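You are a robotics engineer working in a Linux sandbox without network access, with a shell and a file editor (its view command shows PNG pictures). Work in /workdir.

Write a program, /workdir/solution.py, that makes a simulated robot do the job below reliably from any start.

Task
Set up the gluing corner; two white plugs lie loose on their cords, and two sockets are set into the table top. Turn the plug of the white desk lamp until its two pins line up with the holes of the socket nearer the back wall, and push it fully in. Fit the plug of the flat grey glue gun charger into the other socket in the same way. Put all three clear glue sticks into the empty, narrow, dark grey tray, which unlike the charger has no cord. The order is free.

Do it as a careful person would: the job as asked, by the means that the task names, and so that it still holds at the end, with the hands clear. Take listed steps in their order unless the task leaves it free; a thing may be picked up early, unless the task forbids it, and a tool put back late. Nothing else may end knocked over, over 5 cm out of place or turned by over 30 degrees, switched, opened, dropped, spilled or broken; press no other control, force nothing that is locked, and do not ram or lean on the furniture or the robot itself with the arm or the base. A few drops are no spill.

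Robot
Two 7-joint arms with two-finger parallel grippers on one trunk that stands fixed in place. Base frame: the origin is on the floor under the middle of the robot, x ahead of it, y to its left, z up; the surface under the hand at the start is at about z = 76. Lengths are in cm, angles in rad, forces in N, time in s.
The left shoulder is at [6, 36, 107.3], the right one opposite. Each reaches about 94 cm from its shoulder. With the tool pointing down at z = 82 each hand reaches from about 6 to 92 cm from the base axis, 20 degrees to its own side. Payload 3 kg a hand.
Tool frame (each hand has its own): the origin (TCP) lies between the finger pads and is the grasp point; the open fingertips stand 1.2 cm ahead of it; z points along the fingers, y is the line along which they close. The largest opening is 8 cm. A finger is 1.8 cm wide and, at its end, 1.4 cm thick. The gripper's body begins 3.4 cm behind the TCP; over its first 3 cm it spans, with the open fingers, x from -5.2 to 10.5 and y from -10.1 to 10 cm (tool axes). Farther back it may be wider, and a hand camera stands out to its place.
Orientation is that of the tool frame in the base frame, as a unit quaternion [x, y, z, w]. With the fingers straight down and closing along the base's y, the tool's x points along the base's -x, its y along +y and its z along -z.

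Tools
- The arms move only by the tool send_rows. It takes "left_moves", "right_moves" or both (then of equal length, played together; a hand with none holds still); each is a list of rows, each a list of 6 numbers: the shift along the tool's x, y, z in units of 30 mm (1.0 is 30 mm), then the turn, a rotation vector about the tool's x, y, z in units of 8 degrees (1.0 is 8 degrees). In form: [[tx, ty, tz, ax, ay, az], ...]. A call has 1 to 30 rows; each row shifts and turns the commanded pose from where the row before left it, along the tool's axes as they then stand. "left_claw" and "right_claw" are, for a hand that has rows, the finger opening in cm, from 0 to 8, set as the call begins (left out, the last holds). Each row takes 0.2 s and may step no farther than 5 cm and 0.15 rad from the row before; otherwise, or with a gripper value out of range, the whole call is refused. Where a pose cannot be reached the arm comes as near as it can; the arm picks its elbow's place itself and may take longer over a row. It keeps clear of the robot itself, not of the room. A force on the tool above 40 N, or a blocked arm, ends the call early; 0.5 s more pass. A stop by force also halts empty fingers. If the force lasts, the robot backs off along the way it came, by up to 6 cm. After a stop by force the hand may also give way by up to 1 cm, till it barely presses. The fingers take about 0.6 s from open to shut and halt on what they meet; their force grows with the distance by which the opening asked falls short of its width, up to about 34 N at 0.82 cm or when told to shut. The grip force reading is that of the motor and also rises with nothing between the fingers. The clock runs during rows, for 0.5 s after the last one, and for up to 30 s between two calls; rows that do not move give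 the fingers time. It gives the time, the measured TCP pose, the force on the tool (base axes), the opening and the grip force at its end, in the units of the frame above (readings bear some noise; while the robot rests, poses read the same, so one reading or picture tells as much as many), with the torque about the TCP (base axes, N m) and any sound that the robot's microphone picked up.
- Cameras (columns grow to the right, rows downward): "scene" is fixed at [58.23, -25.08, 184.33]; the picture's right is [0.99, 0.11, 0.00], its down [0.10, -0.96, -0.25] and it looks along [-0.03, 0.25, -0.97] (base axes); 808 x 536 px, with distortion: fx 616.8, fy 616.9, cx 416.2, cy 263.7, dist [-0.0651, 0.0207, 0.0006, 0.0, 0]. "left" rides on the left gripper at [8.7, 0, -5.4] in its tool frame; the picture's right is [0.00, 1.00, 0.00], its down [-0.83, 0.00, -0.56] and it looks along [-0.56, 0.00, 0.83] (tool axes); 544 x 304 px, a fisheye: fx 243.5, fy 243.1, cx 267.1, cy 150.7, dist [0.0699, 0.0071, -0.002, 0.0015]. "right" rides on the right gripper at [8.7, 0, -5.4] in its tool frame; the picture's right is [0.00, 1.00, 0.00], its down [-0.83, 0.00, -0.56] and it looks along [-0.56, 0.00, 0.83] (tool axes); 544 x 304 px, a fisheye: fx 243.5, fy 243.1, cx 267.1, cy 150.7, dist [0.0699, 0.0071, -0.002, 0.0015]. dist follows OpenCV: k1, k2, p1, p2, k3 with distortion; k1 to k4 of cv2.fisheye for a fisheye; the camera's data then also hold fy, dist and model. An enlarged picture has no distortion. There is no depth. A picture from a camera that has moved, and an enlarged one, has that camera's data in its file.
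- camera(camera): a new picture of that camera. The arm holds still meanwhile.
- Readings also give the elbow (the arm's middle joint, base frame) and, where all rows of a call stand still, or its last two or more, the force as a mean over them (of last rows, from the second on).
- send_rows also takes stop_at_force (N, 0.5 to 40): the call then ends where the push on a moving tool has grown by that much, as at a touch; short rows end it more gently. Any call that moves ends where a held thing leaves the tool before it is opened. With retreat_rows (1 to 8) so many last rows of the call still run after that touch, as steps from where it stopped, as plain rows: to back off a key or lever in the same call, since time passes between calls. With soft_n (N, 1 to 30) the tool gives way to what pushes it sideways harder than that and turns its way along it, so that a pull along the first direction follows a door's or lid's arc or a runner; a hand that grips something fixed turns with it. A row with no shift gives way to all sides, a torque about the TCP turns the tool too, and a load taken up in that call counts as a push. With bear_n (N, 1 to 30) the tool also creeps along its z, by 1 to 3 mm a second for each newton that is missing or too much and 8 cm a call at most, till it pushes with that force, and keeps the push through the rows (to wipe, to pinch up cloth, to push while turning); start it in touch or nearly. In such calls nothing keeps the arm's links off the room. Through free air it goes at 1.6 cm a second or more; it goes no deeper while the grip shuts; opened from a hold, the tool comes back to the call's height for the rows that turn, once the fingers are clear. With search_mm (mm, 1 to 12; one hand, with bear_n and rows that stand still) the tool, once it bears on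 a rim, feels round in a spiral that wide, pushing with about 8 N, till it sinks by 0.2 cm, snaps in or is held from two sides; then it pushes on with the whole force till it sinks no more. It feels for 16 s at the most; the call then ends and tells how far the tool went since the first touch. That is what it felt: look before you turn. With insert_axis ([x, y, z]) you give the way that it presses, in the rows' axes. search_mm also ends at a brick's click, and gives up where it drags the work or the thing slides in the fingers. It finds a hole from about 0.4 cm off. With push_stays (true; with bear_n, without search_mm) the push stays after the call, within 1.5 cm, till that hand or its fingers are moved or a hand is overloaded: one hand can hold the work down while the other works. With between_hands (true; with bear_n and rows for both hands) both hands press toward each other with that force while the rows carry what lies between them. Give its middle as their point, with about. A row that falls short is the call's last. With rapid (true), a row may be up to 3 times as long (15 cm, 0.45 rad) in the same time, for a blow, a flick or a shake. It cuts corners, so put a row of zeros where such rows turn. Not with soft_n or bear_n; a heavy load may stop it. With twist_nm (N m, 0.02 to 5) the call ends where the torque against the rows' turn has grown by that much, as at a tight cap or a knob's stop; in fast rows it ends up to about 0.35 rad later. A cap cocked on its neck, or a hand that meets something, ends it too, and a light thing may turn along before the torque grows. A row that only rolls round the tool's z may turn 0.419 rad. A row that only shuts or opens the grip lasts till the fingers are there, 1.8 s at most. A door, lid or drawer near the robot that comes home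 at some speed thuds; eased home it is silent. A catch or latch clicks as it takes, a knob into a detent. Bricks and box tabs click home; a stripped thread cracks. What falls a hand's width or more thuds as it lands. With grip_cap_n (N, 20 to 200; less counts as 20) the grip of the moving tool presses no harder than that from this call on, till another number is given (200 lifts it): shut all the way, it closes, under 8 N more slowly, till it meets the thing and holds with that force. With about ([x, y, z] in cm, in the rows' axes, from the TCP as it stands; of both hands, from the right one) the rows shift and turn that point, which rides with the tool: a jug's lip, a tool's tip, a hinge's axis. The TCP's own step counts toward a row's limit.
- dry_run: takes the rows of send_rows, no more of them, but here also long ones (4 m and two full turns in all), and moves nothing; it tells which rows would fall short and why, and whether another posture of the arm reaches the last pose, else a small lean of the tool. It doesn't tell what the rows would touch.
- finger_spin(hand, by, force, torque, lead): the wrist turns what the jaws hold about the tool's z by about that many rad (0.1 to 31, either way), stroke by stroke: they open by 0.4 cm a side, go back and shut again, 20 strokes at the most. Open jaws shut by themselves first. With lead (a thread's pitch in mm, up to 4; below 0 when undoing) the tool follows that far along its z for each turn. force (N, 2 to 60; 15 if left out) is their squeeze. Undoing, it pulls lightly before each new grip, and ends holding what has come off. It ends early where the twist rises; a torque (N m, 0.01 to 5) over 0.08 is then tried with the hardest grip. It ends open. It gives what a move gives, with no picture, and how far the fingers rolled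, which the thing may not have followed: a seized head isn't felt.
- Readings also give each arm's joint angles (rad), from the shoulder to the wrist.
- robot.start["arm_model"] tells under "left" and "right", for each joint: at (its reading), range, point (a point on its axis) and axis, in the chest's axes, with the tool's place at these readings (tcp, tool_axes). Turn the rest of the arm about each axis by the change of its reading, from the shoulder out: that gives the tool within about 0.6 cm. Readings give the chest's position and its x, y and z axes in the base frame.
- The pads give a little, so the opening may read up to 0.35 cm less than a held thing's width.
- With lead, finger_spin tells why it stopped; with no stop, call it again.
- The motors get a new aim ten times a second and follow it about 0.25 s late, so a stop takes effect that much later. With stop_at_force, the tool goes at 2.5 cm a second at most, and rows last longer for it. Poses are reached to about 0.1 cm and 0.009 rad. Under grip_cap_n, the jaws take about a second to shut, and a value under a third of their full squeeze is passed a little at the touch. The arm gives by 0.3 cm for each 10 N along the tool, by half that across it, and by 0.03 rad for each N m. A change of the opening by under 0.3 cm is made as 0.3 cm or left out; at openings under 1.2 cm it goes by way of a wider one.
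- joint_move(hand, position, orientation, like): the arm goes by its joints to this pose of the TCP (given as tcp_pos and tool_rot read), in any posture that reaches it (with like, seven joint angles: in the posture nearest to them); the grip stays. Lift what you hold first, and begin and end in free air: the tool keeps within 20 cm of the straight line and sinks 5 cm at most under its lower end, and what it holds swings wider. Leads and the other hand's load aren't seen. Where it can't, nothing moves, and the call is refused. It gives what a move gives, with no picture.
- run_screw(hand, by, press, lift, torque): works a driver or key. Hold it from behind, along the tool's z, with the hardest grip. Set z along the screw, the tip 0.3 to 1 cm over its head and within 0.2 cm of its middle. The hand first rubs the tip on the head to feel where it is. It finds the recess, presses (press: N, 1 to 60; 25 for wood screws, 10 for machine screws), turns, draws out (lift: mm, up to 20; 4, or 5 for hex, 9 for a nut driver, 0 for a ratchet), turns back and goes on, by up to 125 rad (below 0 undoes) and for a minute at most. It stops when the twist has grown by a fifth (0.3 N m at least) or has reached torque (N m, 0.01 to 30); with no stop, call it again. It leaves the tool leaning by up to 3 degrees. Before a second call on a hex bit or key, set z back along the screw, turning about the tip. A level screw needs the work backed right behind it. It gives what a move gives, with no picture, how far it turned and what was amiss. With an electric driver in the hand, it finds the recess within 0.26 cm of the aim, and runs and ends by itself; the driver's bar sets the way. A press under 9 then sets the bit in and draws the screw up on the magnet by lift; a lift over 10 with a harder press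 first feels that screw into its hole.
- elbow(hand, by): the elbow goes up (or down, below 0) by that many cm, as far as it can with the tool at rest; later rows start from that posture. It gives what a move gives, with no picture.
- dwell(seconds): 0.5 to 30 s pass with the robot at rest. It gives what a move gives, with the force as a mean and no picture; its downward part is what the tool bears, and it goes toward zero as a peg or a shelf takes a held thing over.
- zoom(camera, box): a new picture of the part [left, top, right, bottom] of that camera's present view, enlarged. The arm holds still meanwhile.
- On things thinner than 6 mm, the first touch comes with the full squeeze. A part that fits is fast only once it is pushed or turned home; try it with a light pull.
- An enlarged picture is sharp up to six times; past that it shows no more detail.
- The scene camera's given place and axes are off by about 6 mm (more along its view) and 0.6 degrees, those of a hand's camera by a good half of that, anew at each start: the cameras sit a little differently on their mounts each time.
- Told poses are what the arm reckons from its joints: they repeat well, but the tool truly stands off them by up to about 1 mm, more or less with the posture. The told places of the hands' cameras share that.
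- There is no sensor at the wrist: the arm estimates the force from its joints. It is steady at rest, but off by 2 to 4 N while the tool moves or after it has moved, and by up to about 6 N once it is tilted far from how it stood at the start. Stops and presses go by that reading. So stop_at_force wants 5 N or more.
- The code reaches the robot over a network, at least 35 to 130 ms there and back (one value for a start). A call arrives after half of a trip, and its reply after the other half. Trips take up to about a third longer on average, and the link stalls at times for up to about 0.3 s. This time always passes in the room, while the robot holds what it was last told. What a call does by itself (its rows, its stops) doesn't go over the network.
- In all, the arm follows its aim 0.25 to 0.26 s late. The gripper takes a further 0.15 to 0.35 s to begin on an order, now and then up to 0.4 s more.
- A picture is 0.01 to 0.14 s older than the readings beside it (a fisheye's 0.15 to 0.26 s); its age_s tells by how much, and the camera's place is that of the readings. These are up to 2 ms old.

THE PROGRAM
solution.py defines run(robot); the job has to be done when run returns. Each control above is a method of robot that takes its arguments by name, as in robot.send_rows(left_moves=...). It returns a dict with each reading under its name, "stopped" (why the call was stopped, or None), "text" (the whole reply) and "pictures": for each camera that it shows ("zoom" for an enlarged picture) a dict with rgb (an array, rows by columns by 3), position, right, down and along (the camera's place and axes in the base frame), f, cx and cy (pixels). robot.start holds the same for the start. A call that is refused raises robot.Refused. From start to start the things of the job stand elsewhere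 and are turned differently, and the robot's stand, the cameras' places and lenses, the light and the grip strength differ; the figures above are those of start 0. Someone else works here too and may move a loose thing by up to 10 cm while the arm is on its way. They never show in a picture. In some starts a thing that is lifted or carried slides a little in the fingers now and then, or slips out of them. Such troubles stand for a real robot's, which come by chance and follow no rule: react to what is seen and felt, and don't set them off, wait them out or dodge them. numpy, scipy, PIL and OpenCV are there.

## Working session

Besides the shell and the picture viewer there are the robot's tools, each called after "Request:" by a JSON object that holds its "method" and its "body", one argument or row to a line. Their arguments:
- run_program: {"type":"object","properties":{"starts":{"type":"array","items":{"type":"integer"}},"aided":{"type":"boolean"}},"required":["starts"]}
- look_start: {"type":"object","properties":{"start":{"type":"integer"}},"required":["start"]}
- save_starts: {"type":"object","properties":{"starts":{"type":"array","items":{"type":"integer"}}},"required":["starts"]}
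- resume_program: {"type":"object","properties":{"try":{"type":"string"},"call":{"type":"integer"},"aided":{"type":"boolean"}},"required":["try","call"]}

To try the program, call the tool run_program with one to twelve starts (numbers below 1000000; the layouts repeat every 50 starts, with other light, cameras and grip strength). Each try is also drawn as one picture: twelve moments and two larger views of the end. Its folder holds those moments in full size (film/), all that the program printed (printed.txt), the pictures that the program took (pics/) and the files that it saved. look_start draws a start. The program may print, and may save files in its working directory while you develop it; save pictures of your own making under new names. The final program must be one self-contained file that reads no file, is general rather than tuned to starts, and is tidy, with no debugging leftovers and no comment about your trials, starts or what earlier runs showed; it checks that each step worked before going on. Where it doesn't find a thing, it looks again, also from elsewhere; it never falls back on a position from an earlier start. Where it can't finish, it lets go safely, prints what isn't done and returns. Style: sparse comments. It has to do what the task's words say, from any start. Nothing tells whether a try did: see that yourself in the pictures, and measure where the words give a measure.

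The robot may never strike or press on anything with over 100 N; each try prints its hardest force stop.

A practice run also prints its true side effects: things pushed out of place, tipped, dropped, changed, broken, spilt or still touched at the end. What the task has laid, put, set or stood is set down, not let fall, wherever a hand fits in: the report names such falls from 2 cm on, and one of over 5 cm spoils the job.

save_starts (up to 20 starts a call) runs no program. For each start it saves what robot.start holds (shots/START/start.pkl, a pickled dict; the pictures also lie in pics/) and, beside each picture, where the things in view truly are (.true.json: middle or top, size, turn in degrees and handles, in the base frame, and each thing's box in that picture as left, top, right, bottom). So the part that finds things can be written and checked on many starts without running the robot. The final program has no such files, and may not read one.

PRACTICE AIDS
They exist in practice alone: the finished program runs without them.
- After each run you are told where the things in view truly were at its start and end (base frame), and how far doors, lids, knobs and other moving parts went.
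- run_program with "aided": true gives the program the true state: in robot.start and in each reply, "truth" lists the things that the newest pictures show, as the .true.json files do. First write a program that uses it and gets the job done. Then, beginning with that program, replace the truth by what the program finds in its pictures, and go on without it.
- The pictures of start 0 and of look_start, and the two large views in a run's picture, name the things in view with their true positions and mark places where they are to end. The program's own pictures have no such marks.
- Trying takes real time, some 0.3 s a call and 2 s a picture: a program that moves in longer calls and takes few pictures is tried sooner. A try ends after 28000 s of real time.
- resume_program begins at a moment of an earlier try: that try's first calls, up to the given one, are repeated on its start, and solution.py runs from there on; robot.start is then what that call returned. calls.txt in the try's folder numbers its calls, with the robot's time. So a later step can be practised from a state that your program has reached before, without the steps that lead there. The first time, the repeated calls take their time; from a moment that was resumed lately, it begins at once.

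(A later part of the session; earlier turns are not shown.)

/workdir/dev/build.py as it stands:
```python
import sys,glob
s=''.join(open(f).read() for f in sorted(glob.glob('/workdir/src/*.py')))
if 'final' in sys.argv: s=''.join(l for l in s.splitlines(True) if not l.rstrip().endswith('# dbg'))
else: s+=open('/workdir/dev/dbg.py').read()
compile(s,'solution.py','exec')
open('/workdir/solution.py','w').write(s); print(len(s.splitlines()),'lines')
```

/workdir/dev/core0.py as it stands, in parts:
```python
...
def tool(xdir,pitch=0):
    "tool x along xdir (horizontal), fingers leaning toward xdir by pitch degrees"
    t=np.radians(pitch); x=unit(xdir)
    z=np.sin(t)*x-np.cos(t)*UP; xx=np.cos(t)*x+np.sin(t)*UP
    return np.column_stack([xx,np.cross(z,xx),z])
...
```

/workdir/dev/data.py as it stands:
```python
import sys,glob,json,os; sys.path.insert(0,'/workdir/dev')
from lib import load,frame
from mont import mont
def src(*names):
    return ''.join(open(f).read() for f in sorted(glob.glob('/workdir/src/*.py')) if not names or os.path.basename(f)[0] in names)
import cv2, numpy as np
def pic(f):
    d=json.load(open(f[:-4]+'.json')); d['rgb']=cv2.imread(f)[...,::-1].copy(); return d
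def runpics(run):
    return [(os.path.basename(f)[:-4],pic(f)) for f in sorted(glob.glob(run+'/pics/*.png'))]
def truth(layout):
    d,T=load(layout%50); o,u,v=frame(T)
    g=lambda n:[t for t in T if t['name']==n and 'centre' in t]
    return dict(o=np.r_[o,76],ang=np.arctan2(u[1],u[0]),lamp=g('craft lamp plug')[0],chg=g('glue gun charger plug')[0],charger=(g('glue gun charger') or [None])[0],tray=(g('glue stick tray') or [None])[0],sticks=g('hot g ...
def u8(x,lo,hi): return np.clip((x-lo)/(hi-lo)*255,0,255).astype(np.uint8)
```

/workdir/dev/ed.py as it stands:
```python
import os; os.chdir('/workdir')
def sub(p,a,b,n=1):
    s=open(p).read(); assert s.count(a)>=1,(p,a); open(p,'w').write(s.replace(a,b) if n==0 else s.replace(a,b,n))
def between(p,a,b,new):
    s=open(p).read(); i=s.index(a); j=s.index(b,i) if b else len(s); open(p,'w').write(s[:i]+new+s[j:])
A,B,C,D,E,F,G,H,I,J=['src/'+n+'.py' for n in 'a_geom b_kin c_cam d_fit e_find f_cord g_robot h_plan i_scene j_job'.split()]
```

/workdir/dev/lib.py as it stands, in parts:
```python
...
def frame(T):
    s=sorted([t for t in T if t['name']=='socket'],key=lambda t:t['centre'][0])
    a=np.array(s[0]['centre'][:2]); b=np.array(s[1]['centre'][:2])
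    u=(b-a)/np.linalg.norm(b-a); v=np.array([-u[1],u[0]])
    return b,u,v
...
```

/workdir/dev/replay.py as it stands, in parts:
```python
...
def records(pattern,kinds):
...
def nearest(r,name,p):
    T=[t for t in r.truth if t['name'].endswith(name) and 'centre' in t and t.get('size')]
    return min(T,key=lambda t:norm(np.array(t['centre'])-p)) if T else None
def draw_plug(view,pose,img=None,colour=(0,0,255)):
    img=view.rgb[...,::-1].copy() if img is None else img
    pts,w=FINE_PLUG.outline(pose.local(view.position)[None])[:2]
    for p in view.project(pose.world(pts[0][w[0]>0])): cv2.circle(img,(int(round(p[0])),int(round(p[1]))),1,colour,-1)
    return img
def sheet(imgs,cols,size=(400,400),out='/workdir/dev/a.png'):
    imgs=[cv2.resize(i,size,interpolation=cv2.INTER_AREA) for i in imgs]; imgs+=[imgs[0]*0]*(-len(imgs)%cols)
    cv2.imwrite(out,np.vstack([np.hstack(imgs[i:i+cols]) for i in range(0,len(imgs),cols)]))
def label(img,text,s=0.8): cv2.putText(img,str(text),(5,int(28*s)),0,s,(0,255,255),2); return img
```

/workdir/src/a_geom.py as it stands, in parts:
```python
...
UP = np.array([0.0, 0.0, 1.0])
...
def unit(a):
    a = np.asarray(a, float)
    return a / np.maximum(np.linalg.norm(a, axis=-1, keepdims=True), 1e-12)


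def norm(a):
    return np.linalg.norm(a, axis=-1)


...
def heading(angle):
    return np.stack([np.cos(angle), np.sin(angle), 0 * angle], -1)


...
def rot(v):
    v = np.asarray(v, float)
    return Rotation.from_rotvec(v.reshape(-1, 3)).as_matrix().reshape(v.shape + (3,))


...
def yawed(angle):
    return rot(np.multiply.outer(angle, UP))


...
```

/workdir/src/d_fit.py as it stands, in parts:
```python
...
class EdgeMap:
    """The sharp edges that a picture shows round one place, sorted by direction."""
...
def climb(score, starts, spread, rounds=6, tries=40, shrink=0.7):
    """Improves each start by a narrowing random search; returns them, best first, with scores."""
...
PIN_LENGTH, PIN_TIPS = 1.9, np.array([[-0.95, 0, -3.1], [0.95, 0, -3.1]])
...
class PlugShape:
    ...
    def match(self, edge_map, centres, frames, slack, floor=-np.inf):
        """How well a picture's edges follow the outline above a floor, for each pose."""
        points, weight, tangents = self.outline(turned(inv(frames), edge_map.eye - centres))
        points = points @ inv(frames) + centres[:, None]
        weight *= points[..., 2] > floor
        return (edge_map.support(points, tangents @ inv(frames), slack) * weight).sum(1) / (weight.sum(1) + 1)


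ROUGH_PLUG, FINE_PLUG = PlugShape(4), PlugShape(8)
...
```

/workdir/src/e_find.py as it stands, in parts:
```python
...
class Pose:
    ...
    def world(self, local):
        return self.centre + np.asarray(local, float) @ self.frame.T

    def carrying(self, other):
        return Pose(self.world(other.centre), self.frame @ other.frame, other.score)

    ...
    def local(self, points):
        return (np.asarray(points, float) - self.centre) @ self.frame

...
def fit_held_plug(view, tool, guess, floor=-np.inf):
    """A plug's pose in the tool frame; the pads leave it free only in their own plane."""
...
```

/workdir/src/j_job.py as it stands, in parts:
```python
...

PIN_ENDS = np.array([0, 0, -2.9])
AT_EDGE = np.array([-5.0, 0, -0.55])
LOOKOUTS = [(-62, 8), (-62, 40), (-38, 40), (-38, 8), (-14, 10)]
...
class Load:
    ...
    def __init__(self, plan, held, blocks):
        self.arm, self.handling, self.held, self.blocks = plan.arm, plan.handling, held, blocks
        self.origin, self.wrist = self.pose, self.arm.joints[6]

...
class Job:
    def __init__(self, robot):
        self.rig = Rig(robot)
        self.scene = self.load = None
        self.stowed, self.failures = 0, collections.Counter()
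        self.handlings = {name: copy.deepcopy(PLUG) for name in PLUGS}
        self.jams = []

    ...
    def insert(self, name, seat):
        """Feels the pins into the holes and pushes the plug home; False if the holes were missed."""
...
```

```bash
cd /workdir && sed -n '/STEP lamp/,/SETBACK/p' runs/021_start334/log.txt | grep -v "lamps\|boxes\|sticks\|TRUTH socket\|plugs (" | head -52 | sed 's/TRUTH craft lamp plug/T/' | cut -c1-170
```

```text
[62 87s] STEP lamp
[62 87s] endings 0.78 ((-114 8.49 8.49 [-9.79 3.70]) (246 25.19 25.19 [-9.79 3.70]) (66 0.78 0.78 [-9.79 3.70]) (-294 52.10 52.10 [-9.79 3.70]))
[62 87s] plan right 9.26 grasp [-0.00 -0.60 0.55] -20.00 skew 0.00 goal [-6.39 -0.00 1.99] turn 66.35
[62 87s] travel right [84.29 -21.25 86.49] 0.48
[64 107s] plug seen [0.03 -0.12 -0.24] 0.42 13.81
[64 107s]       T err [-0.03 -0.03 -0.18] z 78.10 yaw err 1.04 tilt 13.81 true 15
[64 107s] plan right 8.92 grasp [0.00 0.00 0.70] -20.00 skew 0.00 goal [-6.39 -0.00 1.99] turn 65.77
[68 112s] held [0.19 -0.03 0.50] was [0.23 -0.04 0.62] [0.04 3.10 -0.08] 0.48
[68 112s]       T err [-0.04 -0.04 -0.05] z 78.10 yaw err 0.13 tilt 16.92 true 15
[70 114s] held [0.13 -0.05 0.51] was [0.19 -0.03 0.50] [-0.12 -1.84 -0.13] 0.48
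[70 114s]       T err [0.03 -0.02 -0.02] z 80.60 yaw err 0.17 tilt 15.07 true 15
[70 114s] carry cost 9.49 0.14 turn 65.64
[70 114s] pivot tilt 28.65 via [nan nan nan]
[72 119s] held [0.16 -0.02 0.51] was [0.13 -0.05 0.51] [-0.26 -0.19 -0.42] 0.49
[72 119s]       T err [-0.05 -0.01 0.00] z 80.10 yaw err 1.05 tilt 28.51 true 28
[74 124s] pivoted [-7.09 5.46 2.47] [-0.11 0.35 0.02] lean [7.71 30.68] rel [-0.12 -65.80 0.52]
[77 126s] held [-0.54 -0.00 0.30] was [-0.24 -0.01 0.48] [-0.58 -10.74 0.44] 0.37
[77 126s]       T err [0.10 -0.11 -0.05] z 81.20 yaw err -0.50 tilt 3.09 true 14
[77 126s] carry cost 2.85 0.59 turn 0.24
[77 126s] seat tilt 5.16 via [nan nan nan]
[79 128s] socket seen [0.15 0.25 0.00] -0.48 0.83
[80 128s] held [-0.94 -0.01 0.39] was [-0.54 -0.00 0.30] [-0.31 22.20 -1.79] 0.40
[80 128s]       T err [0.17 -0.24 -0.21] z 82.20 yaw err 0.72 tilt 27.45 true 5
[82 130s] held [-0.93 0.00 0.38] was [-0.94 -0.01 0.39] [0.06 0.41 -1.00] 0.37
[82 130s]       T err [0.16 -0.25 -0.26] z 85.20 yaw err 1.17 tilt 28.12 true 5
[82 130s] carry cost 7.38 0.09 turn -2.20
[82 130s] pivot tilt 14.32 via [nan nan nan]
[84 133s] held [-1.05 -0.02 0.47] was [-0.93 0.00 0.38] [1.40 -5.87 2.68] 0.33
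[84 133s]       T err [0.09 -0.09 -0.44] z 80.60 yaw err 0.23 tilt 8.62 true 19
[86 137s] pivoted [-13.09 4.93 7.76] [-0.24 0.58 0.22] lean [25.28 33.68] rel [-0.31 -30.96 -0.50]
[89 139s] held [-1.22 -0.02 0.50] was [-1.15 -0.01 0.07] [0.10 23.69 0.31] 0.31
[89 139s]       T err [0.23 -0.28 -0.65] z 81.20 yaw err -0.28 tilt 19.72 true 22
[89 139s] carry cost 7.52 0.03 turn 0.25
[89 139s] pivot tilt 14.32 via [nan nan nan]
[91 141s] held [-1.02 -0.01 0.41] was [-1.22 -0.02 0.50] [-0.30 -7.66 -0.89] 0.36
[91 141s]       T err [0.20 -0.26 -0.58] z 81.10 yaw err 0.26 tilt 6.84 true 28
[93 145s] pivoted [-11.74 5.35 5.81] [-0.21 0.44 0.23] lean [28.43 33.68] rel [-0.01 -26.35 0.40]
[96 147s] held [-1.15 0.05 0.45] was [-1.09 -0.01 0.08] [0.03 27.45 1.01] 0.34
[96 147s]       T err [0.28 -0.35 -0.59] z 81.30 yaw err -0.51 tilt 21.67 true 23
[96 147s] carry cost 7.82 0.04 turn 0.54
[96 147s] pivot tilt 14.32 via [nan nan nan]
[98 149s] held [-1.08 0.04 0.33] was [-1.15 0.05 0.45] [0.47 -4.83 0.36] 0.36
[98 149s]       T err [0.19 -0.26 -0.55] z 80.90 yaw err -1.38 tilt 9.36 true 31
[100 153s] pivoted [-10.65 4.22 4.91] [-0.24 0.54 0.29] lean [25.92 33.68] rel [-0.25 -31.40 -1.34]
[103 156s] held [-1.41 0.06 0.65] was [-1.12 0.05 -0.08] [-0.35 14.76 -0.33] 0.35
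[103 156s]       T err [0.12 -0.29 -0.96] z 81.20 yaw err -0.41 tilt 10.98 true 24
[103 156s] carry cost 7.31 0.05 turn 0.13
[103 156s] pivot tilt 14.32 via [nan nan nan]
[105 157s] held [-1.29 -0.00 0.55] was [-1.41 0.06 0.65] [0.29 -1.75 0.10] 0.38
[105 157s]       T err [0.22 -0.23 -0.82] z 81.30 yaw err -0.06 tilt 12.63 true 21
[107 162s] pivoted [-2.04 -0.11 6.31] [-0.08 0.10 0.25] lean [37.14 33.68] rel [-0.11 -23.48 -0.24]
[109 164s] SETBACK the pins do not find the holes
```

```bash
cd /workdir && for r in 019_start323 021_start337 021_start343 019_start322 019_start321; do echo == $r; grep -A8 "\] pivot tilt" runs/$r/log.txt | grep -v "lamps\|boxes\|sticks\|TRUTH socket\|plugs (" | head -10 | sed 's/TRUTH [a-z ]* plug/T/' | cut -c1-150; done
```

```text
== 019_start323
[55 82s] pivot tilt 14.32 via [nan nan nan]
[57 87s] held [0.02 0.09 0.47] was [0.00 0.10 0.50] [0.26 0.21 0.42] 0.53
[57 87s]       T err [-0.16 -0.04 -0.09] z 80.30 yaw err -0.10 tilt 14.61 true 14
[59 92s] pivoted [-11.05 8.58 1.46] [-0.28 0.50 0.01] lean [3.77 15.68] rel [-0.00 -40.84 -1.04]
[62 94s] held [-0.68 0.08 0.58] was [-0.20 0.09 0.42] [1.04 -8.83 0.46] 0.43
[62 94s]       T err [-0.16 -0.01 -0.19] z 81.00 yaw err -0.92 tilt 9.95 true 10
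[62 94s] carry cost 0.88 0.86 turn 0.56
[62 94s] seat tilt 0.00 via [nan nan nan]
[64 96s] socket seen [-0.12 -0.08 0.00] -0.08 0.84
== 021_start337
[129 193s] pivot tilt 14.32 via [nan nan nan]
[131 198s] held [0.45 -0.01 0.79] was [0.48 0.01 0.79] [0.52 0.36 0.52] 0.48
[131 198s]       T err [0.03 0.02 -0.11] z 80.40 yaw err -179.78 tilt 13.56 true 17
[133 204s] pivoted [-12.74 8.06 3.49] [-0.32 0.56 0.01] lean [38.71 14.32] rel [-0.63 52.26 0.10]
[136 207s] held [1.33 -0.02 0.35] was [0.82 -0.01 0.39] [-0.34 2.21 0.07] 0.55
[136 207s]       T err [-0.02 -0.06 0.02] z 81.10 yaw err 179.62 tilt 1.23 true 1
[136 207s] carry cost 1.80 1.87 turn -0.12
[136 207s] seat tilt 5.16 via [nan nan nan]
[138 209s] socket seen [-0.04 0.09 0.00] -0.01 0.54
== 021_start343
[79 131s] pivot tilt 28.65 via [nan nan nan]
[81 138s] held [0.76 -0.03 0.30] was [0.72 -0.03 0.30] [-0.30 -0.96 0.37] 0.47
[81 138s]       T err [-0.08 0.13 0.03] z 80.10 yaw err 0.71 tilt 28.15 true 28
[83 142s] pivoted [-16.05 -1.15 1.56] [-0.41 0.17 -0.03] lean [20.44 33.68] rel [-0.23 -55.71 -0.16]
[86 145s] held [-0.24 -0.04 0.64] was [0.43 -0.03 0.70] [-0.03 -10.14 0.22] 0.46
[86 145s]       T err [-0.11 0.16 -0.00] z 81.10 yaw err -0.18 tilt 6.04 true 7
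[86 145s] carry cost 4.36 0.18 turn -0.04
[86 145s] seat tilt 5.16 via [nan nan nan]
[88 147s] socket seen [-0.15 0.00 0.00] -0.22 0.73
== 019_start322
== 019_start321
[77 130s] pivot tilt 0.00 via [nan nan nan]
[78 132s]    stopped: stopped in row 6 (right hand): the held thing left the tool; the commanded pose is now the measured one
[78 132s] SETBACK the thing slipped or was held back
[89 139s]       T err [-0.04 0.13 0.13] z 78.10 yaw err 0.15 tilt 8.94 true 11
[89 139s]       T err [0.15 0.11 0.07] z 78.10 yaw err 1.49 tilt 5.58 true 1
```

```bash
cd /workdir && cat src/d_fit.py && sed -n '/^PLUG_HALF/,/^def plug_candidates/p' src/e_find.py | head -150; cat dev/replay.py
```

```text
# ---------------------------------------------------------------- outline fitting

class EdgeMap:
    """The sharp edges that a picture shows round one place, sorted by direction."""

    BINS = 16

    def __init__(self, view, centre, radius):
        self.eye = view.position
        along = unit(centre - self.eye)
        right = unit(np.cross(view.axes[1], along))
        self.axes = np.array([right, np.cross(along, right), along])
        pixel = view.pixel(centre)
        self.step = max(0.7 * pixel, radius / 150)
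        self.half = int(radius / self.step)
        self.focal = norm(centre - self.eye) / self.step
        line = np.arange(-self.half, self.half + 1) * self.step
        px = view.project(centre + line[None, :, None] * right + line[:, None, None] * self.axes[1])
        self.seen = ((px > 3) & (px < view.size - 4)).all(-1)
        self.grey = sample(view.log_grey(0.4 * self.step / pixel), px)
        self.width = max(1.0, 1.1 * pixel / self.step)
        fine, wide = (np.abs([cv2.filter2D(self.grey, -1, self.kernel(k, s * self.width))
                              for k in range(self.BINS)]) for s in (1, 2.2))
        response = np.maximum(fine - 0.8 * wide, 0)
        reach = np.ones((2 * int(2 * self.width) + 1,) * 2)
        noise = np.median(np.abs(fine - wide)[:, self.seen])
        level = cv2.dilate(response.max(0), reach) + 3 * noise + 0.0005
        self.sharp = (response / level) ** 2 * self.seen
        self.spreads = {}

    def kernel(self, k, width):
        angle = np.pi * k / self.BINS
        y, x = np.mgrid[-12:13, -12:13]
        across, along = x * np.cos(angle) + y * np.sin(angle), y * np.cos(angle) - x * np.sin(angle)
        kernel = across * np.exp(-0.5 * (across / width) ** 2 - 0.5 * (along / 3.5) ** 2)
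        return (kernel / (kernel * across).sum()).astype(np.float32)

    def spread(self, slack):
        if slack not in self.spreads:
            maps = self.sharp
            n = int(slack / self.step)
            if n:
                bowl = -0.7 * (np.arange(-n, n + 1) / (n + 0.5)) ** 2
                maps = ndimage.grey_dilation(maps, structure=bowl[None, None])
                maps = ndimage.grey_dilation(maps, structure=bowl[None, :, None])
            self.spreads[slack] = maps
        return self.spreads[slack]

    def project(self, points):
        local = (points - self.eye) @ self.axes.T
        return local[..., :2] / local[..., 2:] * self.focal + self.half

    def support(self, points, tangents, slack):
        """How well an edge runs through each point along its tangent, from 0 to 1."""
        px = self.project(points)
        way = self.project(points + 0.05 * tangents) - px
        k = np.rint(np.arctan2(way[..., 0], -way[..., 1]) / np.pi * self.BINS).astype(int) % self.BINS
        maps = self.spread(slack)
        px = np.clip(px, 0, 2 * self.half)
        px[..., 1] += k * maps.shape[1]
        return sample(maps.reshape(-1, maps.shape[2]), px)


def climb(score, starts, spread, rounds=6, tries=40, shrink=0.7):
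    """Improves each start by a narrowing random search; returns them, best first, with scores."""
    random = np.random.default_rng(0)
    best = np.array(starts, float, ndmin=2)
    count, size = best.shape
    steps = np.tile(np.diag(np.broadcast_to(spread, size).astype(float)), (count, 1, 1))
    mean, rows, elite = best.copy(), np.arange(count), max(tries // 6, 3)
    for _ in range(rounds):
        trials = mean[:, None] + random.standard_normal((count, tries, steps.shape[1])) @ steps
        trials[:, 0], trials[:, 1] = best, mean
        values = score(trials.reshape(-1, size)).reshape(count, tries)
        order = np.argsort(-values, axis=1)[:, :elite]
        chosen = trials[rows[:, None], order]
        moved = (chosen - mean[:, None]) * 0.5 / np.sqrt(elite)
        steps = np.linalg.qr(np.concatenate([steps * shrink, moved], 1), mode="r")
        best, mean, top = chosen[:, 0], chosen.mean(1), values[rows, order[:, 0]]
    order = np.argsort(-top)
    return best[order], top[order]


PLUG_HALF = np.array([1.8, 2.0, 1.2])
PLUG_ROUND, PIN_RADIUS = 0.62, 0.21
PIN_LENGTH, PIN_TIPS = 1.9, np.array([[-0.95, 0, -3.1], [0.95, 0, -3.1]])
SEATED = np.array([0, 0, PLUG_HALF[2]])
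SLEEVE_END, SLEEVE_RADIUS = np.array([0, -3.35, 0.15]), 0.55


def box_edges(half, counts):
    """Points on a box's edges, each with its direction, outward diagonal and share of length."""
    rows = []
    for axis, count in enumerate(counts):
        for signs in itertools.product((-1, 1), repeat=2):
            out = np.insert(np.array(signs, float), axis, 0)
            way = np.eye(3)[axis]
            for t in (np.arange(count) + 0.5) / count * 2 - 1:
                rows.append([*(out + t * way) * half, *way, *out, 2 * half[axis] / count])
    rows = np.array(rows)
    return rows[:, :3], rows[:, 3:6], rows[:, 6:9], rows[:, 9]


class PlugShape:
    """Outline of a plug: a rounded box with pins toward -z and the cord's sleeve toward -y."""

    def __init__(self, density):
        core = PLUG_HALF - PLUG_ROUND
        points, ways, outs, lengths = box_edges(core, (density, density, density // 2))
        rows = [(*point, *way, length, PLUG_ROUND) for point, way, length in zip(points, ways, lengths)]
        corners = np.repeat(list(itertools.product((-1, 1), repeat=3)), 3, 0)
        rows += [(*corner * core, *unit(corner * (1 + np.eye(3)[k % 3])), 0.25, PLUG_ROUND)
                 for k, corner in enumerate(corners)]
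        self.outs = np.concatenate([outs, corners])
        self.domed = np.arange(len(rows)) >= len(outs)
        count = density // 2 + 1
        for side in (-1, 1):
            rows += [(0, y, SLEEVE_END[2], 0, side, 0, 2.2 / count, SLEEVE_RADIUS) for y in np.linspace(-2.2, -3.2, count)]
            rows += [(x, 0, z, 0, 0, side, 1.6 / count, PIN_RADIUS)
                     for x in PIN_TIPS[:, 0] for z in np.linspace(-1.45, -2.75, count)]
        rows += [(*(tip + PIN_RADIUS * UP), 0, 0, -1, 0.8, PIN_RADIUS) for tip in PIN_TIPS]
        self.domed = np.r_[self.domed, np.arange(len(self.outs), len(rows)) >= len(rows) - 2]
        rows = np.array(rows)
        self.points, self.ways, self.lengths, self.radii = rows[:, :3], rows[:, 3:6], rows[:, 6], rows[:, 7:]

    def outline(self, eye):
        """Outline points, their weights and their tangents, for eyes given in the plug's frame."""
        sight = unit(eye[:, None] - self.points)
        normal, n = np.cross(self.ways, sight), len(self.outs)
        weight = norm(normal) * self.lengths
        normal = unit(normal)
        normal[:, self.domed] = np.cross(sight[:, self.domed], normal[:, self.domed])
        normal[:, :n] *= np.sign(dot(normal[:, :n], self.outs))[..., None]
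        weight[:, :n] *= (normal[:, :n] * self.outs).min(-1) > -1e-6
        points = self.points + self.radii * normal
        planes = (np.multiply.outer((-1, 1), PLUG_HALF - 0.06)[:, None, None] - points[:, n:]) / (sight[:, n:] + 1e-9)
        weight[:, n:] *= np.maximum(planes.min(0).max(-1), 0) > planes.max(0).min(-1)
        return points, weight, np.cross(normal, sight)

    def match(self, edge_map, centres, frames, slack, floor=-np.inf):
        """How well a picture's edges follow the outline above a floor, for each pose."""
        points, weight, tangents = self.outline(turned(inv(frames), edge_map.eye - centres))
        points = points @ inv(frames) + centres[:, None]
        weight *= points[..., 2] > floor
        return (edge_map.support(points, tangents @ inv(frames), slack) * weight).sum(1) / (weight.sum(1) + 1)


ROUGH_PLUG, FINE_PLUG = PlugShape(4), PlugShape(8)


def rest_height(frames):
    """Height of a plug's middle over the level surface that it rests on."""
    up = frames[..., 2, :]
    body = np.abs(up) @ (PLUG_HALF - PLUG_ROUND) + PLUG_ROUND
    return np.maximum(np.maximum(body, (-up @ PIN_TIPS.T).max(-1)), SLEEVE_RADIUS - up @ SLEEVE_END)


import sys,time,pickle,types; sys.path.insert(0,'/workdir/dev')
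from data import *
exec(src())
def note(*a): pass
check=dump=note_call=note
np.set_printoptions(precision=2,suppress=True,linewidth=170)
def records(pattern,kinds):
    for run in sorted(glob.glob(f'/workdir/runs/{pattern}')):
        if not os.path.exists(run+'/dump.pkl'): continue
        if not os.path.exists(run+'/keys.json'):
            json.dump({int(cv2.imread(f)[::7,::11].astype(int).sum()):f for f in glob.glob(run+'/pics/*.png')},open(run+'/keys.json','w'))
        keys=json.load(open(run+'/keys.json'))
        def make(x):
            t,v=x
            if t=='view':
                o=View.__new__(View); vars(o).update(v); o.cache={}; o.file=keys[str(v['key'])]; o.rgb=cv2.imread(o.file)[...,::-1].copy(); return o
            if t=='pose': return Pose(*v)
            if t=='scene':
                o=Scene(make(v['table'])); vars(o).update({k:make(w) for k,w in v.items()}); return o
            if t=='dict': return {k:make(w) for k,w in v.items()}
            if t=='list': return [make(w) for w in v]
            return v
        with open(run+'/dump.pkl','rb') as f:
            while True:
                try: kind,n,tr,things=pickle.load(f)
                except EOFError: break
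                if kind in kinds:
                    r=types.SimpleNamespace(**make(things)); r.kind,r.n,r.truth,r.run=kind,n,tr or [],os.path.basename(run); r.start=int(run.split('start')[-1]); yield r
def nearest(r,name,p):
    T=[t for t in r.truth if t['name'].endswith(name) and 'centre' in t and t.get('size')]
    return min(T,key=lambda t:norm(np.array(t['centre'])-p)) if T else None
def draw_plug(view,pose,img=None,colour=(0,0,255)):
    img=view.rgb[...,::-1].copy() if img is None else img
    pts,w=FINE_PLUG.outline(pose.local(view.position)[None])[:2]
    for p in view.project(pose.world(pts[0][w[0]>0])): cv2.circle(img,(int(round(p[0])),int(round(p[1]))),1,colour,-1)
    return img
def sheet(imgs,cols,size=(400,400),out='/workdir/dev/a.png'):
    imgs=[cv2.resize(i,size,interpolation=cv2.INTER_AREA) for i in imgs]; imgs+=[imgs[0]*0]*(-len(imgs)%cols)
    cv2.imwrite(out,np.vstack([np.hstack(imgs[i:i+cols]) for i in range(0,len(imgs),cols)]))
def label(img,text,s=0.8): cv2.putText(img,str(text),(5,int(28*s)),0,s,(0,255,255),2); return img
```

```bash
cd /workdir && sed -n '/^def rest_height/,$p' src/d_fit.py | tail -n +7; sed -n '1,/^def plug_candidates/p' src/e_find.py | head -150 | grep -n "def \|class " ; sed -n '/^def fit_plug(/,/^def plug_candidates/p' src/e_find.py | head -110
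```

```text
16:class Pose:
17:    def __init__(self, centre, frame, score=0.0):
20:    def world(self, local):
23:    def carrying(self, other):
26:    def inverse(self):
29:    def raised(self, height):
32:    def local(self, points):
36:    def tilt(self):
40:def rectangle(half, spacing, trim=0.0):
51:def outline_maps(top, outline, angles, blur, floor, image=None):
70:def filled_maps(top, half, angles, image):
78:def peaks(top, maps, angles, apart, count):
91:def table_candidates(views):
104:def fit_socket(view, guess, reach):
115:    def score(x, slack):
129:def table_view(views, table, z, step, along=(-74, 9), across=(-14, 64)):
133:def box_candidates(top, free):
149:def spot(view, points, size):
def fit_plug(view, guess, reach, floor, known=None):
    """Finds the pose of a loose plug near a point, upright or fallen.

    floor gives the height under a place; a known turn counts where the picture hides the cord's sleeve."""
    edge_map = EdgeMap(view, guess, 4.8 + reach)

    def pose(x):
        frames = yawed(x[:, 2]) @ rot(x[:, 3:4] * [1, 0, 0]) @ rot(x[:, 4:5] * [0, 1, 0])
        points, height = guess + x[:, :2] @ edge_map.axes[:2], rest_height(frames) + x[:, 5]
        return view.at_height(points, floor(view.at_height(points, TABLE_Z + 0.4 + height)) + height), frames

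    def score(shape, slack):
        return lambda x: (shape.match(edge_map, *pose(x), slack) - 0.06 * x[:, 3] ** 2
                          - np.minimum(0.15 * x[:, 4] ** 2, 0.04) - 0.015 * np.log1p((x[:, 5] / 0.25) ** 2)
                          - (0 if known is None else 0.12 * (np.cos(x[:, 2] - known) < 0.7)))

    line = np.arange(-reach, reach + 0.01, 0.4)
    yaws = np.arange(24) * np.pi / 12
    starts = []
    for lie, quarter in itertools.product(PLUG_LIES, np.split(yaws, 4)):
        x = np.array([(a, b, yaw, *lie, 0) for a in line for b in line for yaw in quarter])
        starts.append(x[score(ROUGH_PLUG, 0.4)(x).argmax()])
    x, _ = climb(score(ROUGH_PLUG, 0.25), starts, [0.2, 0.2, 0.1, 0.2, 0.12, 0.1], 5, 30)
    x, _ = climb(score(ROUGH_PLUG, 0.15), x[:14], [0.1, 0.1, 0.06, 0.1, 0.08, 0.15], 5)
    x, _ = climb(score(FINE_PLUG, 0.08), x[:7], [0.06, 0.06, 0.04, 0.08, 0.08, 0.3], 8)
    x, values = climb(score(FINE_PLUG, 0), x[:3], [0.02, 0.02, 0.015, 0.03, 0.03, 0.15], 8)
    centres, frames = pose(x)
    return Pose(centres[0], frames[0], values[0])


def fit_plugged(view, socket):
    """The pose of a plug whose pins are in a socket's holes, however deep."""
    edge_map = EdgeMap(view, socket.centre + 2 * UP, 5.5)

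    def pose(x):
        return socket.world(SEATED + x[:, :3]), socket.frame @ yawed(x[:, 3])

    def score(slack):
        return lambda x: (FINE_PLUG.match(edge_map, *pose(x), slack, PLATE_Z + 0.1) - 0.3 * norm(x[:, :2]) ** 2
                          - np.abs(x[:, 2] - np.clip(x[:, 2], -0.1, PIN_LENGTH)) - np.cos(x[:, 3]) ** 2)

    x = [(0, 0, height, turn) for height in (0, 0.5, 1.0, 1.5) for turn in (np.pi / 2, -np.pi / 2)]
    x, _ = climb(score(0.12), x, [0.12, 0.12, 0.15, 0.02])
    x, values = climb(score(0), x[:4], [0.04, 0.04, 0.08, 0.01], 8)
    centres, frames = pose(x)
    return Pose(centres[0], frames[0], values[0])


def fit_held_plug(view, tool, guess, floor=-np.inf):
    """A plug's pose in the tool frame; the pads leave it free only in their own plane."""
    edge_map = EdgeMap(view, tool.world(guess.centre), 4.6)
    flush = rot(np.cross(guess.frame[:, 0], [0, np.sign(guess.frame[1, 0]), 0])) @ guess.frame

    def pose(x):
        return guess.centre * [1, 0, 1] + x[:, :3], rot(x[:, 3:]) @ flush

    def score(shape, slack):
        def value(x):
            centres, frames = pose(x)
            doubt = np.log1p((x / [1.5, 0.2, 1.5, 0.06, 0.7, 0.06]) ** 2).sum(1)
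            return shape.match(edge_map, tool.world(centres), tool.frame @ frames, slack, floor) - 0.03 * doubt
        return value

    line = np.arange(-1.5, 1.51, 0.15)
    pitches = np.radians(np.arange(-40, 41, 5))
    x = np.array(list(itertools.product(line, [0], line, [0], pitches, [0])))
    values = score(ROUGH_PLUG, 0.15)(x).reshape(-1, len(pitches))
    x = x.reshape(-1, len(pitches), 6)[values.argmax(0), np.arange(len(pitches))]
    x, _ = climb(score(FINE_PLUG, 0.08), x, [0.08, 0.05, 0.08, 0.03, 0.04, 0.03], 9)
    x, values = climb(score(FINE_PLUG, 0), x[:6], [0.03, 0.02, 0.03, 0.005, 0.02, 0.005], 12, 60, 0.8)
    centres, frames = pose(x)
    return Pose(centres[0], frames[0], values[0])


def faint_marks(top, free):
    """Fine detail of the plain surface, and a mask of where the surface is plain."""
    scaled = np.clip((top.grey - np.median(top.grey[free])) * 100 + 170, 0, 255).astype(np.uint8)
    coarse = cv2.medianBlur(scaled, 2 * int(1.0 / top.step) + 1)
    jump = cv2.morphologyEx(coarse, cv2.MORPH_GRADIENT, np.ones((2 * int(0.2 / top.step) + 1,) * 2))
    tint = top.blurred(0.15, top.blue)
    plain = free & top.seen & (jump < 11) & (np.abs(scaled - coarse.astype(int)) < 28)
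    plain &= ndimage.binary_erosion(np.abs(tint - np.percentile(tint[free], 65)) < 0.08, border_value=1,
                                    iterations=int(0.2 / top.step) + 1)
    parts, _ = ndimage.label(plain)
    plain &= (np.bincount(parts.ravel()) * top.step ** 2 > 15)[parts]
    weight = plain.astype(np.float32)
    fine, wide = (top.blurred(cm, top.grey * weight) / (top.blurred(cm, weight) + 1e-6) for cm in (0.08, 0.35))
    return (fine - wide) * weight, weight


def stick_candidates(top, free, angles, count):
    """Faint straight marks that are as long as a glue stick and end there."""
    fine, weight = faint_marks(top, free)
    if not weight.any():
        return []
    noise = np.median(np.abs(fine[weight > 0]))
    height, width = fine.shape
    size = int(np.hypot(height, width))
    cells = lambda cm: int(round(cm / top.step))
    across = lambda image: cv2.blur(image, (1, cells(0.55) * 2 + 1))
    maps = []
    for angle in angles:
        warp = cv2.getRotationMatrix2D((width / 2, height / 2), np.degrees(angle - top.angle), 1)
        warp[:, 2] += (size - np.array([width, height])) / 2
        piece, valid = (cv2.blur(cv2.warpAffine(image, warp, (size, size)), (cells(1.0) * 2 + 1, 1))
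                        for image in (fine, weight))
        inner, known = ([np.roll(image, cells(at), 1) for at in (-4, -2, 0, 2, 4)] for image in (piece, valid))
        mean, share = sum(inner) / np.maximum(sum(known), 3), across(sum(known) / 5)
        power = across(mean * mean)
        misfit = across(sum((part - mean * w) ** 2 for part, w in zip(inner, known))) / 5
```

```bash
cd /workdir/dev && cat > /tmp/q.py <<'E'
import sys; sys.path.insert(0,'/workdir/dev')
from replay import *
ims=[]
for r in records('021_start33[49]',('held',)):
    if (r.start==334 and r.n in (72,77,80,84,89,96)) or (r.start==339 and 72<r.n<100):
        f=fit_held_plug(r.view,r.tool,r.held,r.floor); P=r.tool.carrying(f); t=nearest(r,'plug',P.centre)
        ims.append(label(draw_plug(r.view,P),'%d/%d fit %.0f true %.0f'%(r.start,r.n,np.degrees(P.tilt),t['tilt']),0.7))
print(len(ims)); sheet(ims[:12],4,(400,400))
E
python3 /tmp/q.py
```

```text
14
```

View /workdir/dev/a.png

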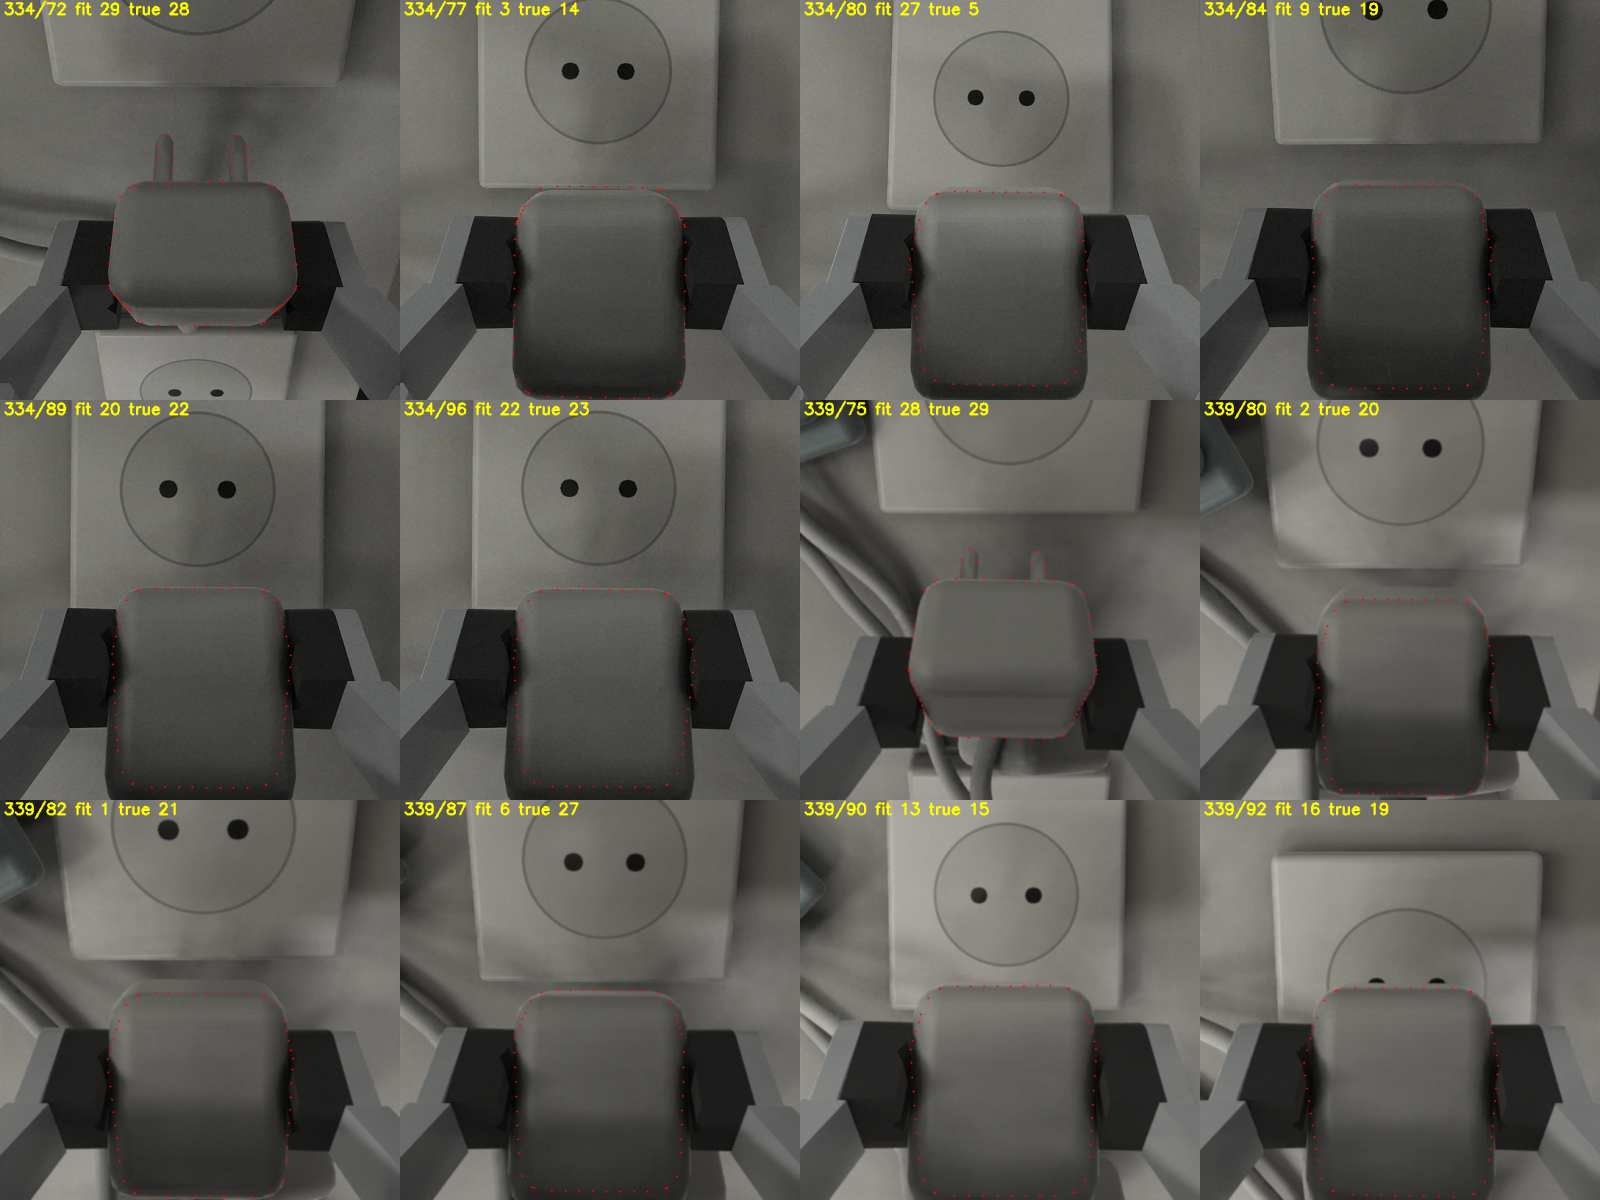

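```bash
cd /workdir/dev && cat > t_piv.py <<'E'
from replay import *
import re
def profile(r,pitches):
    guess=r.held; tool=r.tool; em=EdgeMap(r.view,tool.world(guess.centre),4.6)
    flush=rot(np.cross(guess.frame[:,0],[0,np.sign(guess.frame[1,0]),0]))@guess.frame; out=[]
    for p in pitches:
        def pose(x): return guess.centre*[1,0,1]+x[:,:3], rot(x[:,3:4]*[1,0,0]+x[:,4:5]*[0,0,1]+[0,p,0])@flush
        def sc(shape,slack): return lambda x:shape.match(em,tool.world(pose(x)[0]),tool.frame@pose(x)[1],slack,r.floor)-0.03*np.log1p((x/[1.5,.2,1.5,.06,.06])**2).sum(1)
        line=np.arange(-1.5,1.51,.15); x=np.array(list(itertools.product(line,[0],line,[0],[0]))); x=x[np.argsort(-sc(ROUGH_PLUG,.15)(x))[:4]]
        x,_=climb(sc(FINE_PLUG,.08),x,[.08,.05,.08,.03,.03],7); x,v=climb(sc(FINE_PLUG,0),x[:2],[.03,.02,.03,.005,.005],8)
        c,f=pose(x); out.append(tool.carrying(Pose(c[0],f[0],v[0]))); out[-1].score=v[0]
    return out
def pivots():
    for pat in ('019_start323','021_start33[479]','021_start343','02[2-9]*'):
        for run in sorted(glob.glob('/workdir/runs/'+pat)):
            L=[(int(m[1]),m[2]) for m in re.finditer(r'\[(\d+) \d+s\] pivoted (.*)',open(run+'/log.txt').read())]
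            R=list(records(os.path.basename(run),('held',)))
            for n,txt in L:
                r=next((r for r in R if n<r.n<=n+4),None)
                if r: r.txt=txt; yield r
if __name__=='__main__':
  for r in pivots():
    T=truth(r.start); u=heading(T['ang']); t=nearest(r,'plug',r.tool.centre)
    o=T['o'] if norm((T['o']-r.tool.centre)[:2])<12 else T['o']-19.5*u
    P=profile(r,np.radians(np.arange(-42,43,3)))
    pit=lambda p:np.degrees(np.arcsin(p.frame[:,2]@u))
    # truth: two signs
    c=np.array(t['centre']); errs=[norm(p.world([0,0,-.95])-c)+0.03*abs(np.degrees(p.tilt)-t['tilt']) for p in P]; b=P[int(np.argmin(errs))]; m=max(P,key=lambda p:p.score)
    s=np.sign(pit(b))*np.radians(t['tilt']); ax=np.sin(s)*u+np.cos(s)*UP; pin=c-ax*(2.9-.95)
    print(r.start,r.n,'true tilt',t['tilt'],'best %.0f (err %.2f, sc %.2f) free %.0f (%.2f)'%(pit(b),min(errs),b.score,pit(m),m.score),'pin u %.2f z %.2f'%((pin-o)@u+1,pin[2]-3),'guess %.0f'%pit(r.tool.carrying(r.held)),r.txt[:26])
E
OMP_NUM_THREADS=1 python3 t_piv.py
```

```text
323 62 true tilt 10 best 10 (err 0.26, sc 0.42) free 7 (0.43) pin u -4.02 z 76.08 guess 1 [-11.05 8.58 1.46] [-0.28 
334 77 true tilt 14 best 13 (err 0.21, sc 0.37) free 13 (0.37) pin u -4.21 z 76.31 guess -8 [-7.09 5.46 2.47] [-0.11 0
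334 89 true tilt 22 best 22 (err 0.19, sc 0.25) free -26 (0.32) pin u -3.83 z 76.39 guess 4 [-13.09 4.93 7.76] [-0.24 
334 96 true tilt 23 best 24 (err 0.22, sc 0.26) free -24 (0.35) pin u -3.93 z 76.51 guess 6 [-11.74 5.35 5.81] [-0.21 
334 103 true tilt 24 best 25 (err 0.76, sc 0.25) free -11 (0.35) pin u -4.04 z 76.42 guess 4 [-10.65 4.22 4.91] [-0.24 
337 136 true tilt 1 best -0 (err 0.09, sc 0.54) free -0 (0.54) pin u -3.79 z 76.15 guess -3 [-12.74 8.06 3.49] [-0.32 
339 80 true tilt 20 best 18 (err 0.16, sc 0.34) free -3 (0.39) pin u -4.27 z 75.87 guess 0 [-15.52 0.41 8.08] [-0.42 
339 87 true tilt 27 best 29 (err 0.67, sc 0.33) free 5 (0.40) pin u -4.09 z 76.36 guess 8 [-16.81 -1.18 5.78] [-0.40
339 101 true tilt 27 best 26 (err 0.57, sc 0.29) free -1 (0.41) pin u -3.99 z 76.66 guess 11 [-14.31 -0.05 3.74] [-0.39
339 108 true tilt 27 best 28 (err 0.62, sc 0.32) free 4 (0.41) pin u -3.69 z 76.66 guess 10 [-2.93 -0.08 5.01] [0.08 -
339 181 true tilt 19 best 20 (err 0.14, sc 0.34) free -1 (0.44) pin u -4.14 z 76.16 guess 2 [-17.03 1.46 4.56] [-0.42 
339 193 true tilt 25 best 21 (err 0.18, sc 0.35) free 18 (0.37) pin u -4.23 z 76.33 guess 12 [-10.14 0.78 4.19] [-0.29 
339 205 true tilt 33 best 33 (err 0.17, sc 0.31) free -12 (0.39) pin u -4.27 z 76.36 guess 6 [-10.93 -0.67 4.69] [-0.28
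339 240 true tilt 15 best -17 (err 0.18, sc 0.60) free -17 (0.60) pin u -4.40 z 76.12 guess -2 [-0.22 1.98 0.26] [-2.16 -
339 247 true tilt 20 best 20 (err 0.14, sc 0.46) free 23 (0.47) pin u -4.28 z 76.17 guess 5 [-11.74 -0.06 4.43] [-0.24
339 326 true tilt 19 best 19 (err 0.08, sc 0.42) free -2 (0.47) pin u -4.24 z 76.26 guess 7 [-11.90 -0.64 3.19] [-0.38
339 366 true tilt 27 best 27 (err 0.11, sc 0.33) free 3 (0.38) pin u -4.19 z 76.56 guess 9 [-10.85 2.03 3.71] [-0.35 
343 86 true tilt 7 best -7 (err 0.19, sc 0.40) free 8 (0.46) pin u -3.59 z 76.16 guess -4 [-16.05 -1.15 1.56] [-0.41
```

```bash
cd /workdir && python3 - <<'E'
import sys; sys.path.insert(0,'dev')
from ed import *
sub(D,"def __init__(self, view, centre, radius):\n        self.eye","def __init__(self, view, centre, radius, unseen=0.0):\n        self.eye")
sub(D,"self.sharp = (response / level) ** 2 * self.seen","self.sharp = np.where(self.seen, (response / level) ** 2, np.float32(unseen))")
sub(D,"PIN_LENGTH, PIN_TIPS = 1.9, np.array([[-0.95, 0, -3.1], [0.95, 0, -3.1]])\n","PIN_LENGTH, PIN_TIPS = 1.9, np.array([[-0.95, 0, -3.1], [0.95, 0, -3.1]])\nPIN_ENDS = np.array([0, 0, -2.9])\n")
sub(J,"PIN_ENDS = np.array([0, 0, -2.9])\n","")
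between(E,'def fit_held_plug','    line = np.arange(-1.5, 1.51, 0.15)','''def fit_held_plug(view, tool, guess, floor=-np.inf, felt=None):
    """A plug's pose in the tool frame; the pads leave it free only in their own plane.

    Seen from above, the outline tells little of its pitch: that comes from the guess, or from
    where the pins were felt along the x of a pose."""
    edge_map = EdgeMap(view, tool.world(guess.centre), 4.6, 0.35)
    flush = rot(np.cross(guess.frame[:, 0], [0, np.sign(guess.frame[1, 0]), 0])) @ guess.frame
    from_above = unit(tool.carrying(guess).local(view.position))[2] > 0.8

    def pose(x):
        return guess.centre * [1, 0, 1] + x[:, :3], rot(x[:, 3:]) @ flush

    def score(shape, slack):
        def value(x):
            centres, frames = pose(x)
            doubt = np.log1p((x / [1.5, 0.2, 1.5, 0.06, 0.12 if from_above and not felt else 0.7, 0.06]) ** 2).sum(1)
            if felt:
                doubt += (felt.local(tool.world(centres + frames @ PIN_ENDS))[:, 0] / 0.25) ** 2
            return shape.match(edge_map, tool.world(centres), tool.frame @ frames, slack, floor) - 0.03 * doubt
        return value

''')
E
python3 dev/build.py; cd dev; cat > /tmp/q.py <<'E'
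import sys; sys.path.insert(0,'/workdir/dev')
from t_piv import *
for r in pivots():
    T=truth(r.start); u=heading(T['ang']); t=nearest(r,'plug',r.tool.centre)
    o=T['o'] if norm((T['o']-r.tool.centre)[:2])<12 else T['o']-19.5*u
    out=[]
    for felt in (None,Pose(o-5.1*u,yawed(T['ang']))):
        f=fit_held_plug(r.view,r.tool,r.held,r.floor,felt); P=r.tool.carrying(f)
        out.append('%4.0f %s %.2f'%(np.degrees(np.arcsin(P.frame[:,2]@u)),P.world([0,0,-.95])-t['centre'],f.score))
    print(r.start,r.n,'true',t['tilt'],*out,sep=' | ')
E
OMP_NUM_THREADS=1 python3 /tmp/q.py
```

```text
2380 lines
323 | 62 | true | 10 |   10 [-0.16 -0.01 -0.19] 0.43 |    8 [-0.12 -0.04 -0.16] 0.43
334 | 77 | true | 14 |   -6 [ 0.17 -0.17  0.06] 0.41 |   12 [ 0.03 -0.03 -0.07] 0.43
334 | 89 | true | 22 |    4 [ 0.13 -0.14  0.08] 0.39 |   24 [-0.17  0.1  -0.11] 0.39
334 | 96 | true | 23 |    6 [ 0.17 -0.11  0.06] 0.41 |   26 [-0.13  0.16 -0.15] 0.39
334 | 103 | true | 24 |    6 [ 0.12 -0.19 -0.38] 0.34 |   25 [-0.07  0.07 -0.14] 0.36
337 | 136 | true | 1 |   -1 [-0.02 -0.06  0.02] 0.55 |   -0 [-0.03 -0.06  0.03] 0.50
339 | 80 | true | 20 |   16 [-0.02  0.02  0.1 ] 0.40 |   15 [-0.01  0.02  0.11] 0.40
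339 | 87 | true | 27 |    8 [-0.08 -0.05 -0.12] 0.41 |   26 [-0.08 -0.02  0.11] 0.40
339 | 101 | true | 27 |    9 [-0.18  0.05 -0.49] 0.40 |   21 [-0.37  0.03 -0.27] 0.37
339 | 108 | true | 27 |    9 [-0.17  0.04 -0.47] 0.41 |   31 [-0.35  0.02 -0.09] 0.40
339 | 181 | true | 19 |   -0 [ 0.2  -0.03  0.16] 0.46 |   11 [-0.24 -0.05 -0.18] 0.42
339 | 193 | true | 25 |   15 [ 0.05 -0.03  0.04] 0.42 |   19 [ 0.01 -0.01  0.06] 0.42
339 | 205 | true | 33 |    6 [ 0.26  0.05 -0.02] 0.38 |   30 [-0.09 -0.01 -0.  ] 0.41
339 | 240 | true | 15 |  -16 [-0.05 -0.01  0.11] 0.57 |  -16 [-0.05 -0.01  0.11] 0.57
339 | 247 | true | 20 |   22 [-0.05  0.05  0.11] 0.47 |   17 [-0.01  0.06  0.11] 0.49
339 | 326 | true | 19 |   12 [ 0.04 -0.05  0.01] 0.44 |   14 [ 0.02 -0.05  0.01] 0.46
339 | 366 | true | 27 |    9 [ 0.08 -0.04 -0.04] 0.39 |   20 [-0.04 -0.01 -0.02] 0.39
343 | 86 | true | 7 |    6 [-0.11  0.17 -0.01] 0.43 |    6 [-0.1   0.16 -0.  ] 0.46
```

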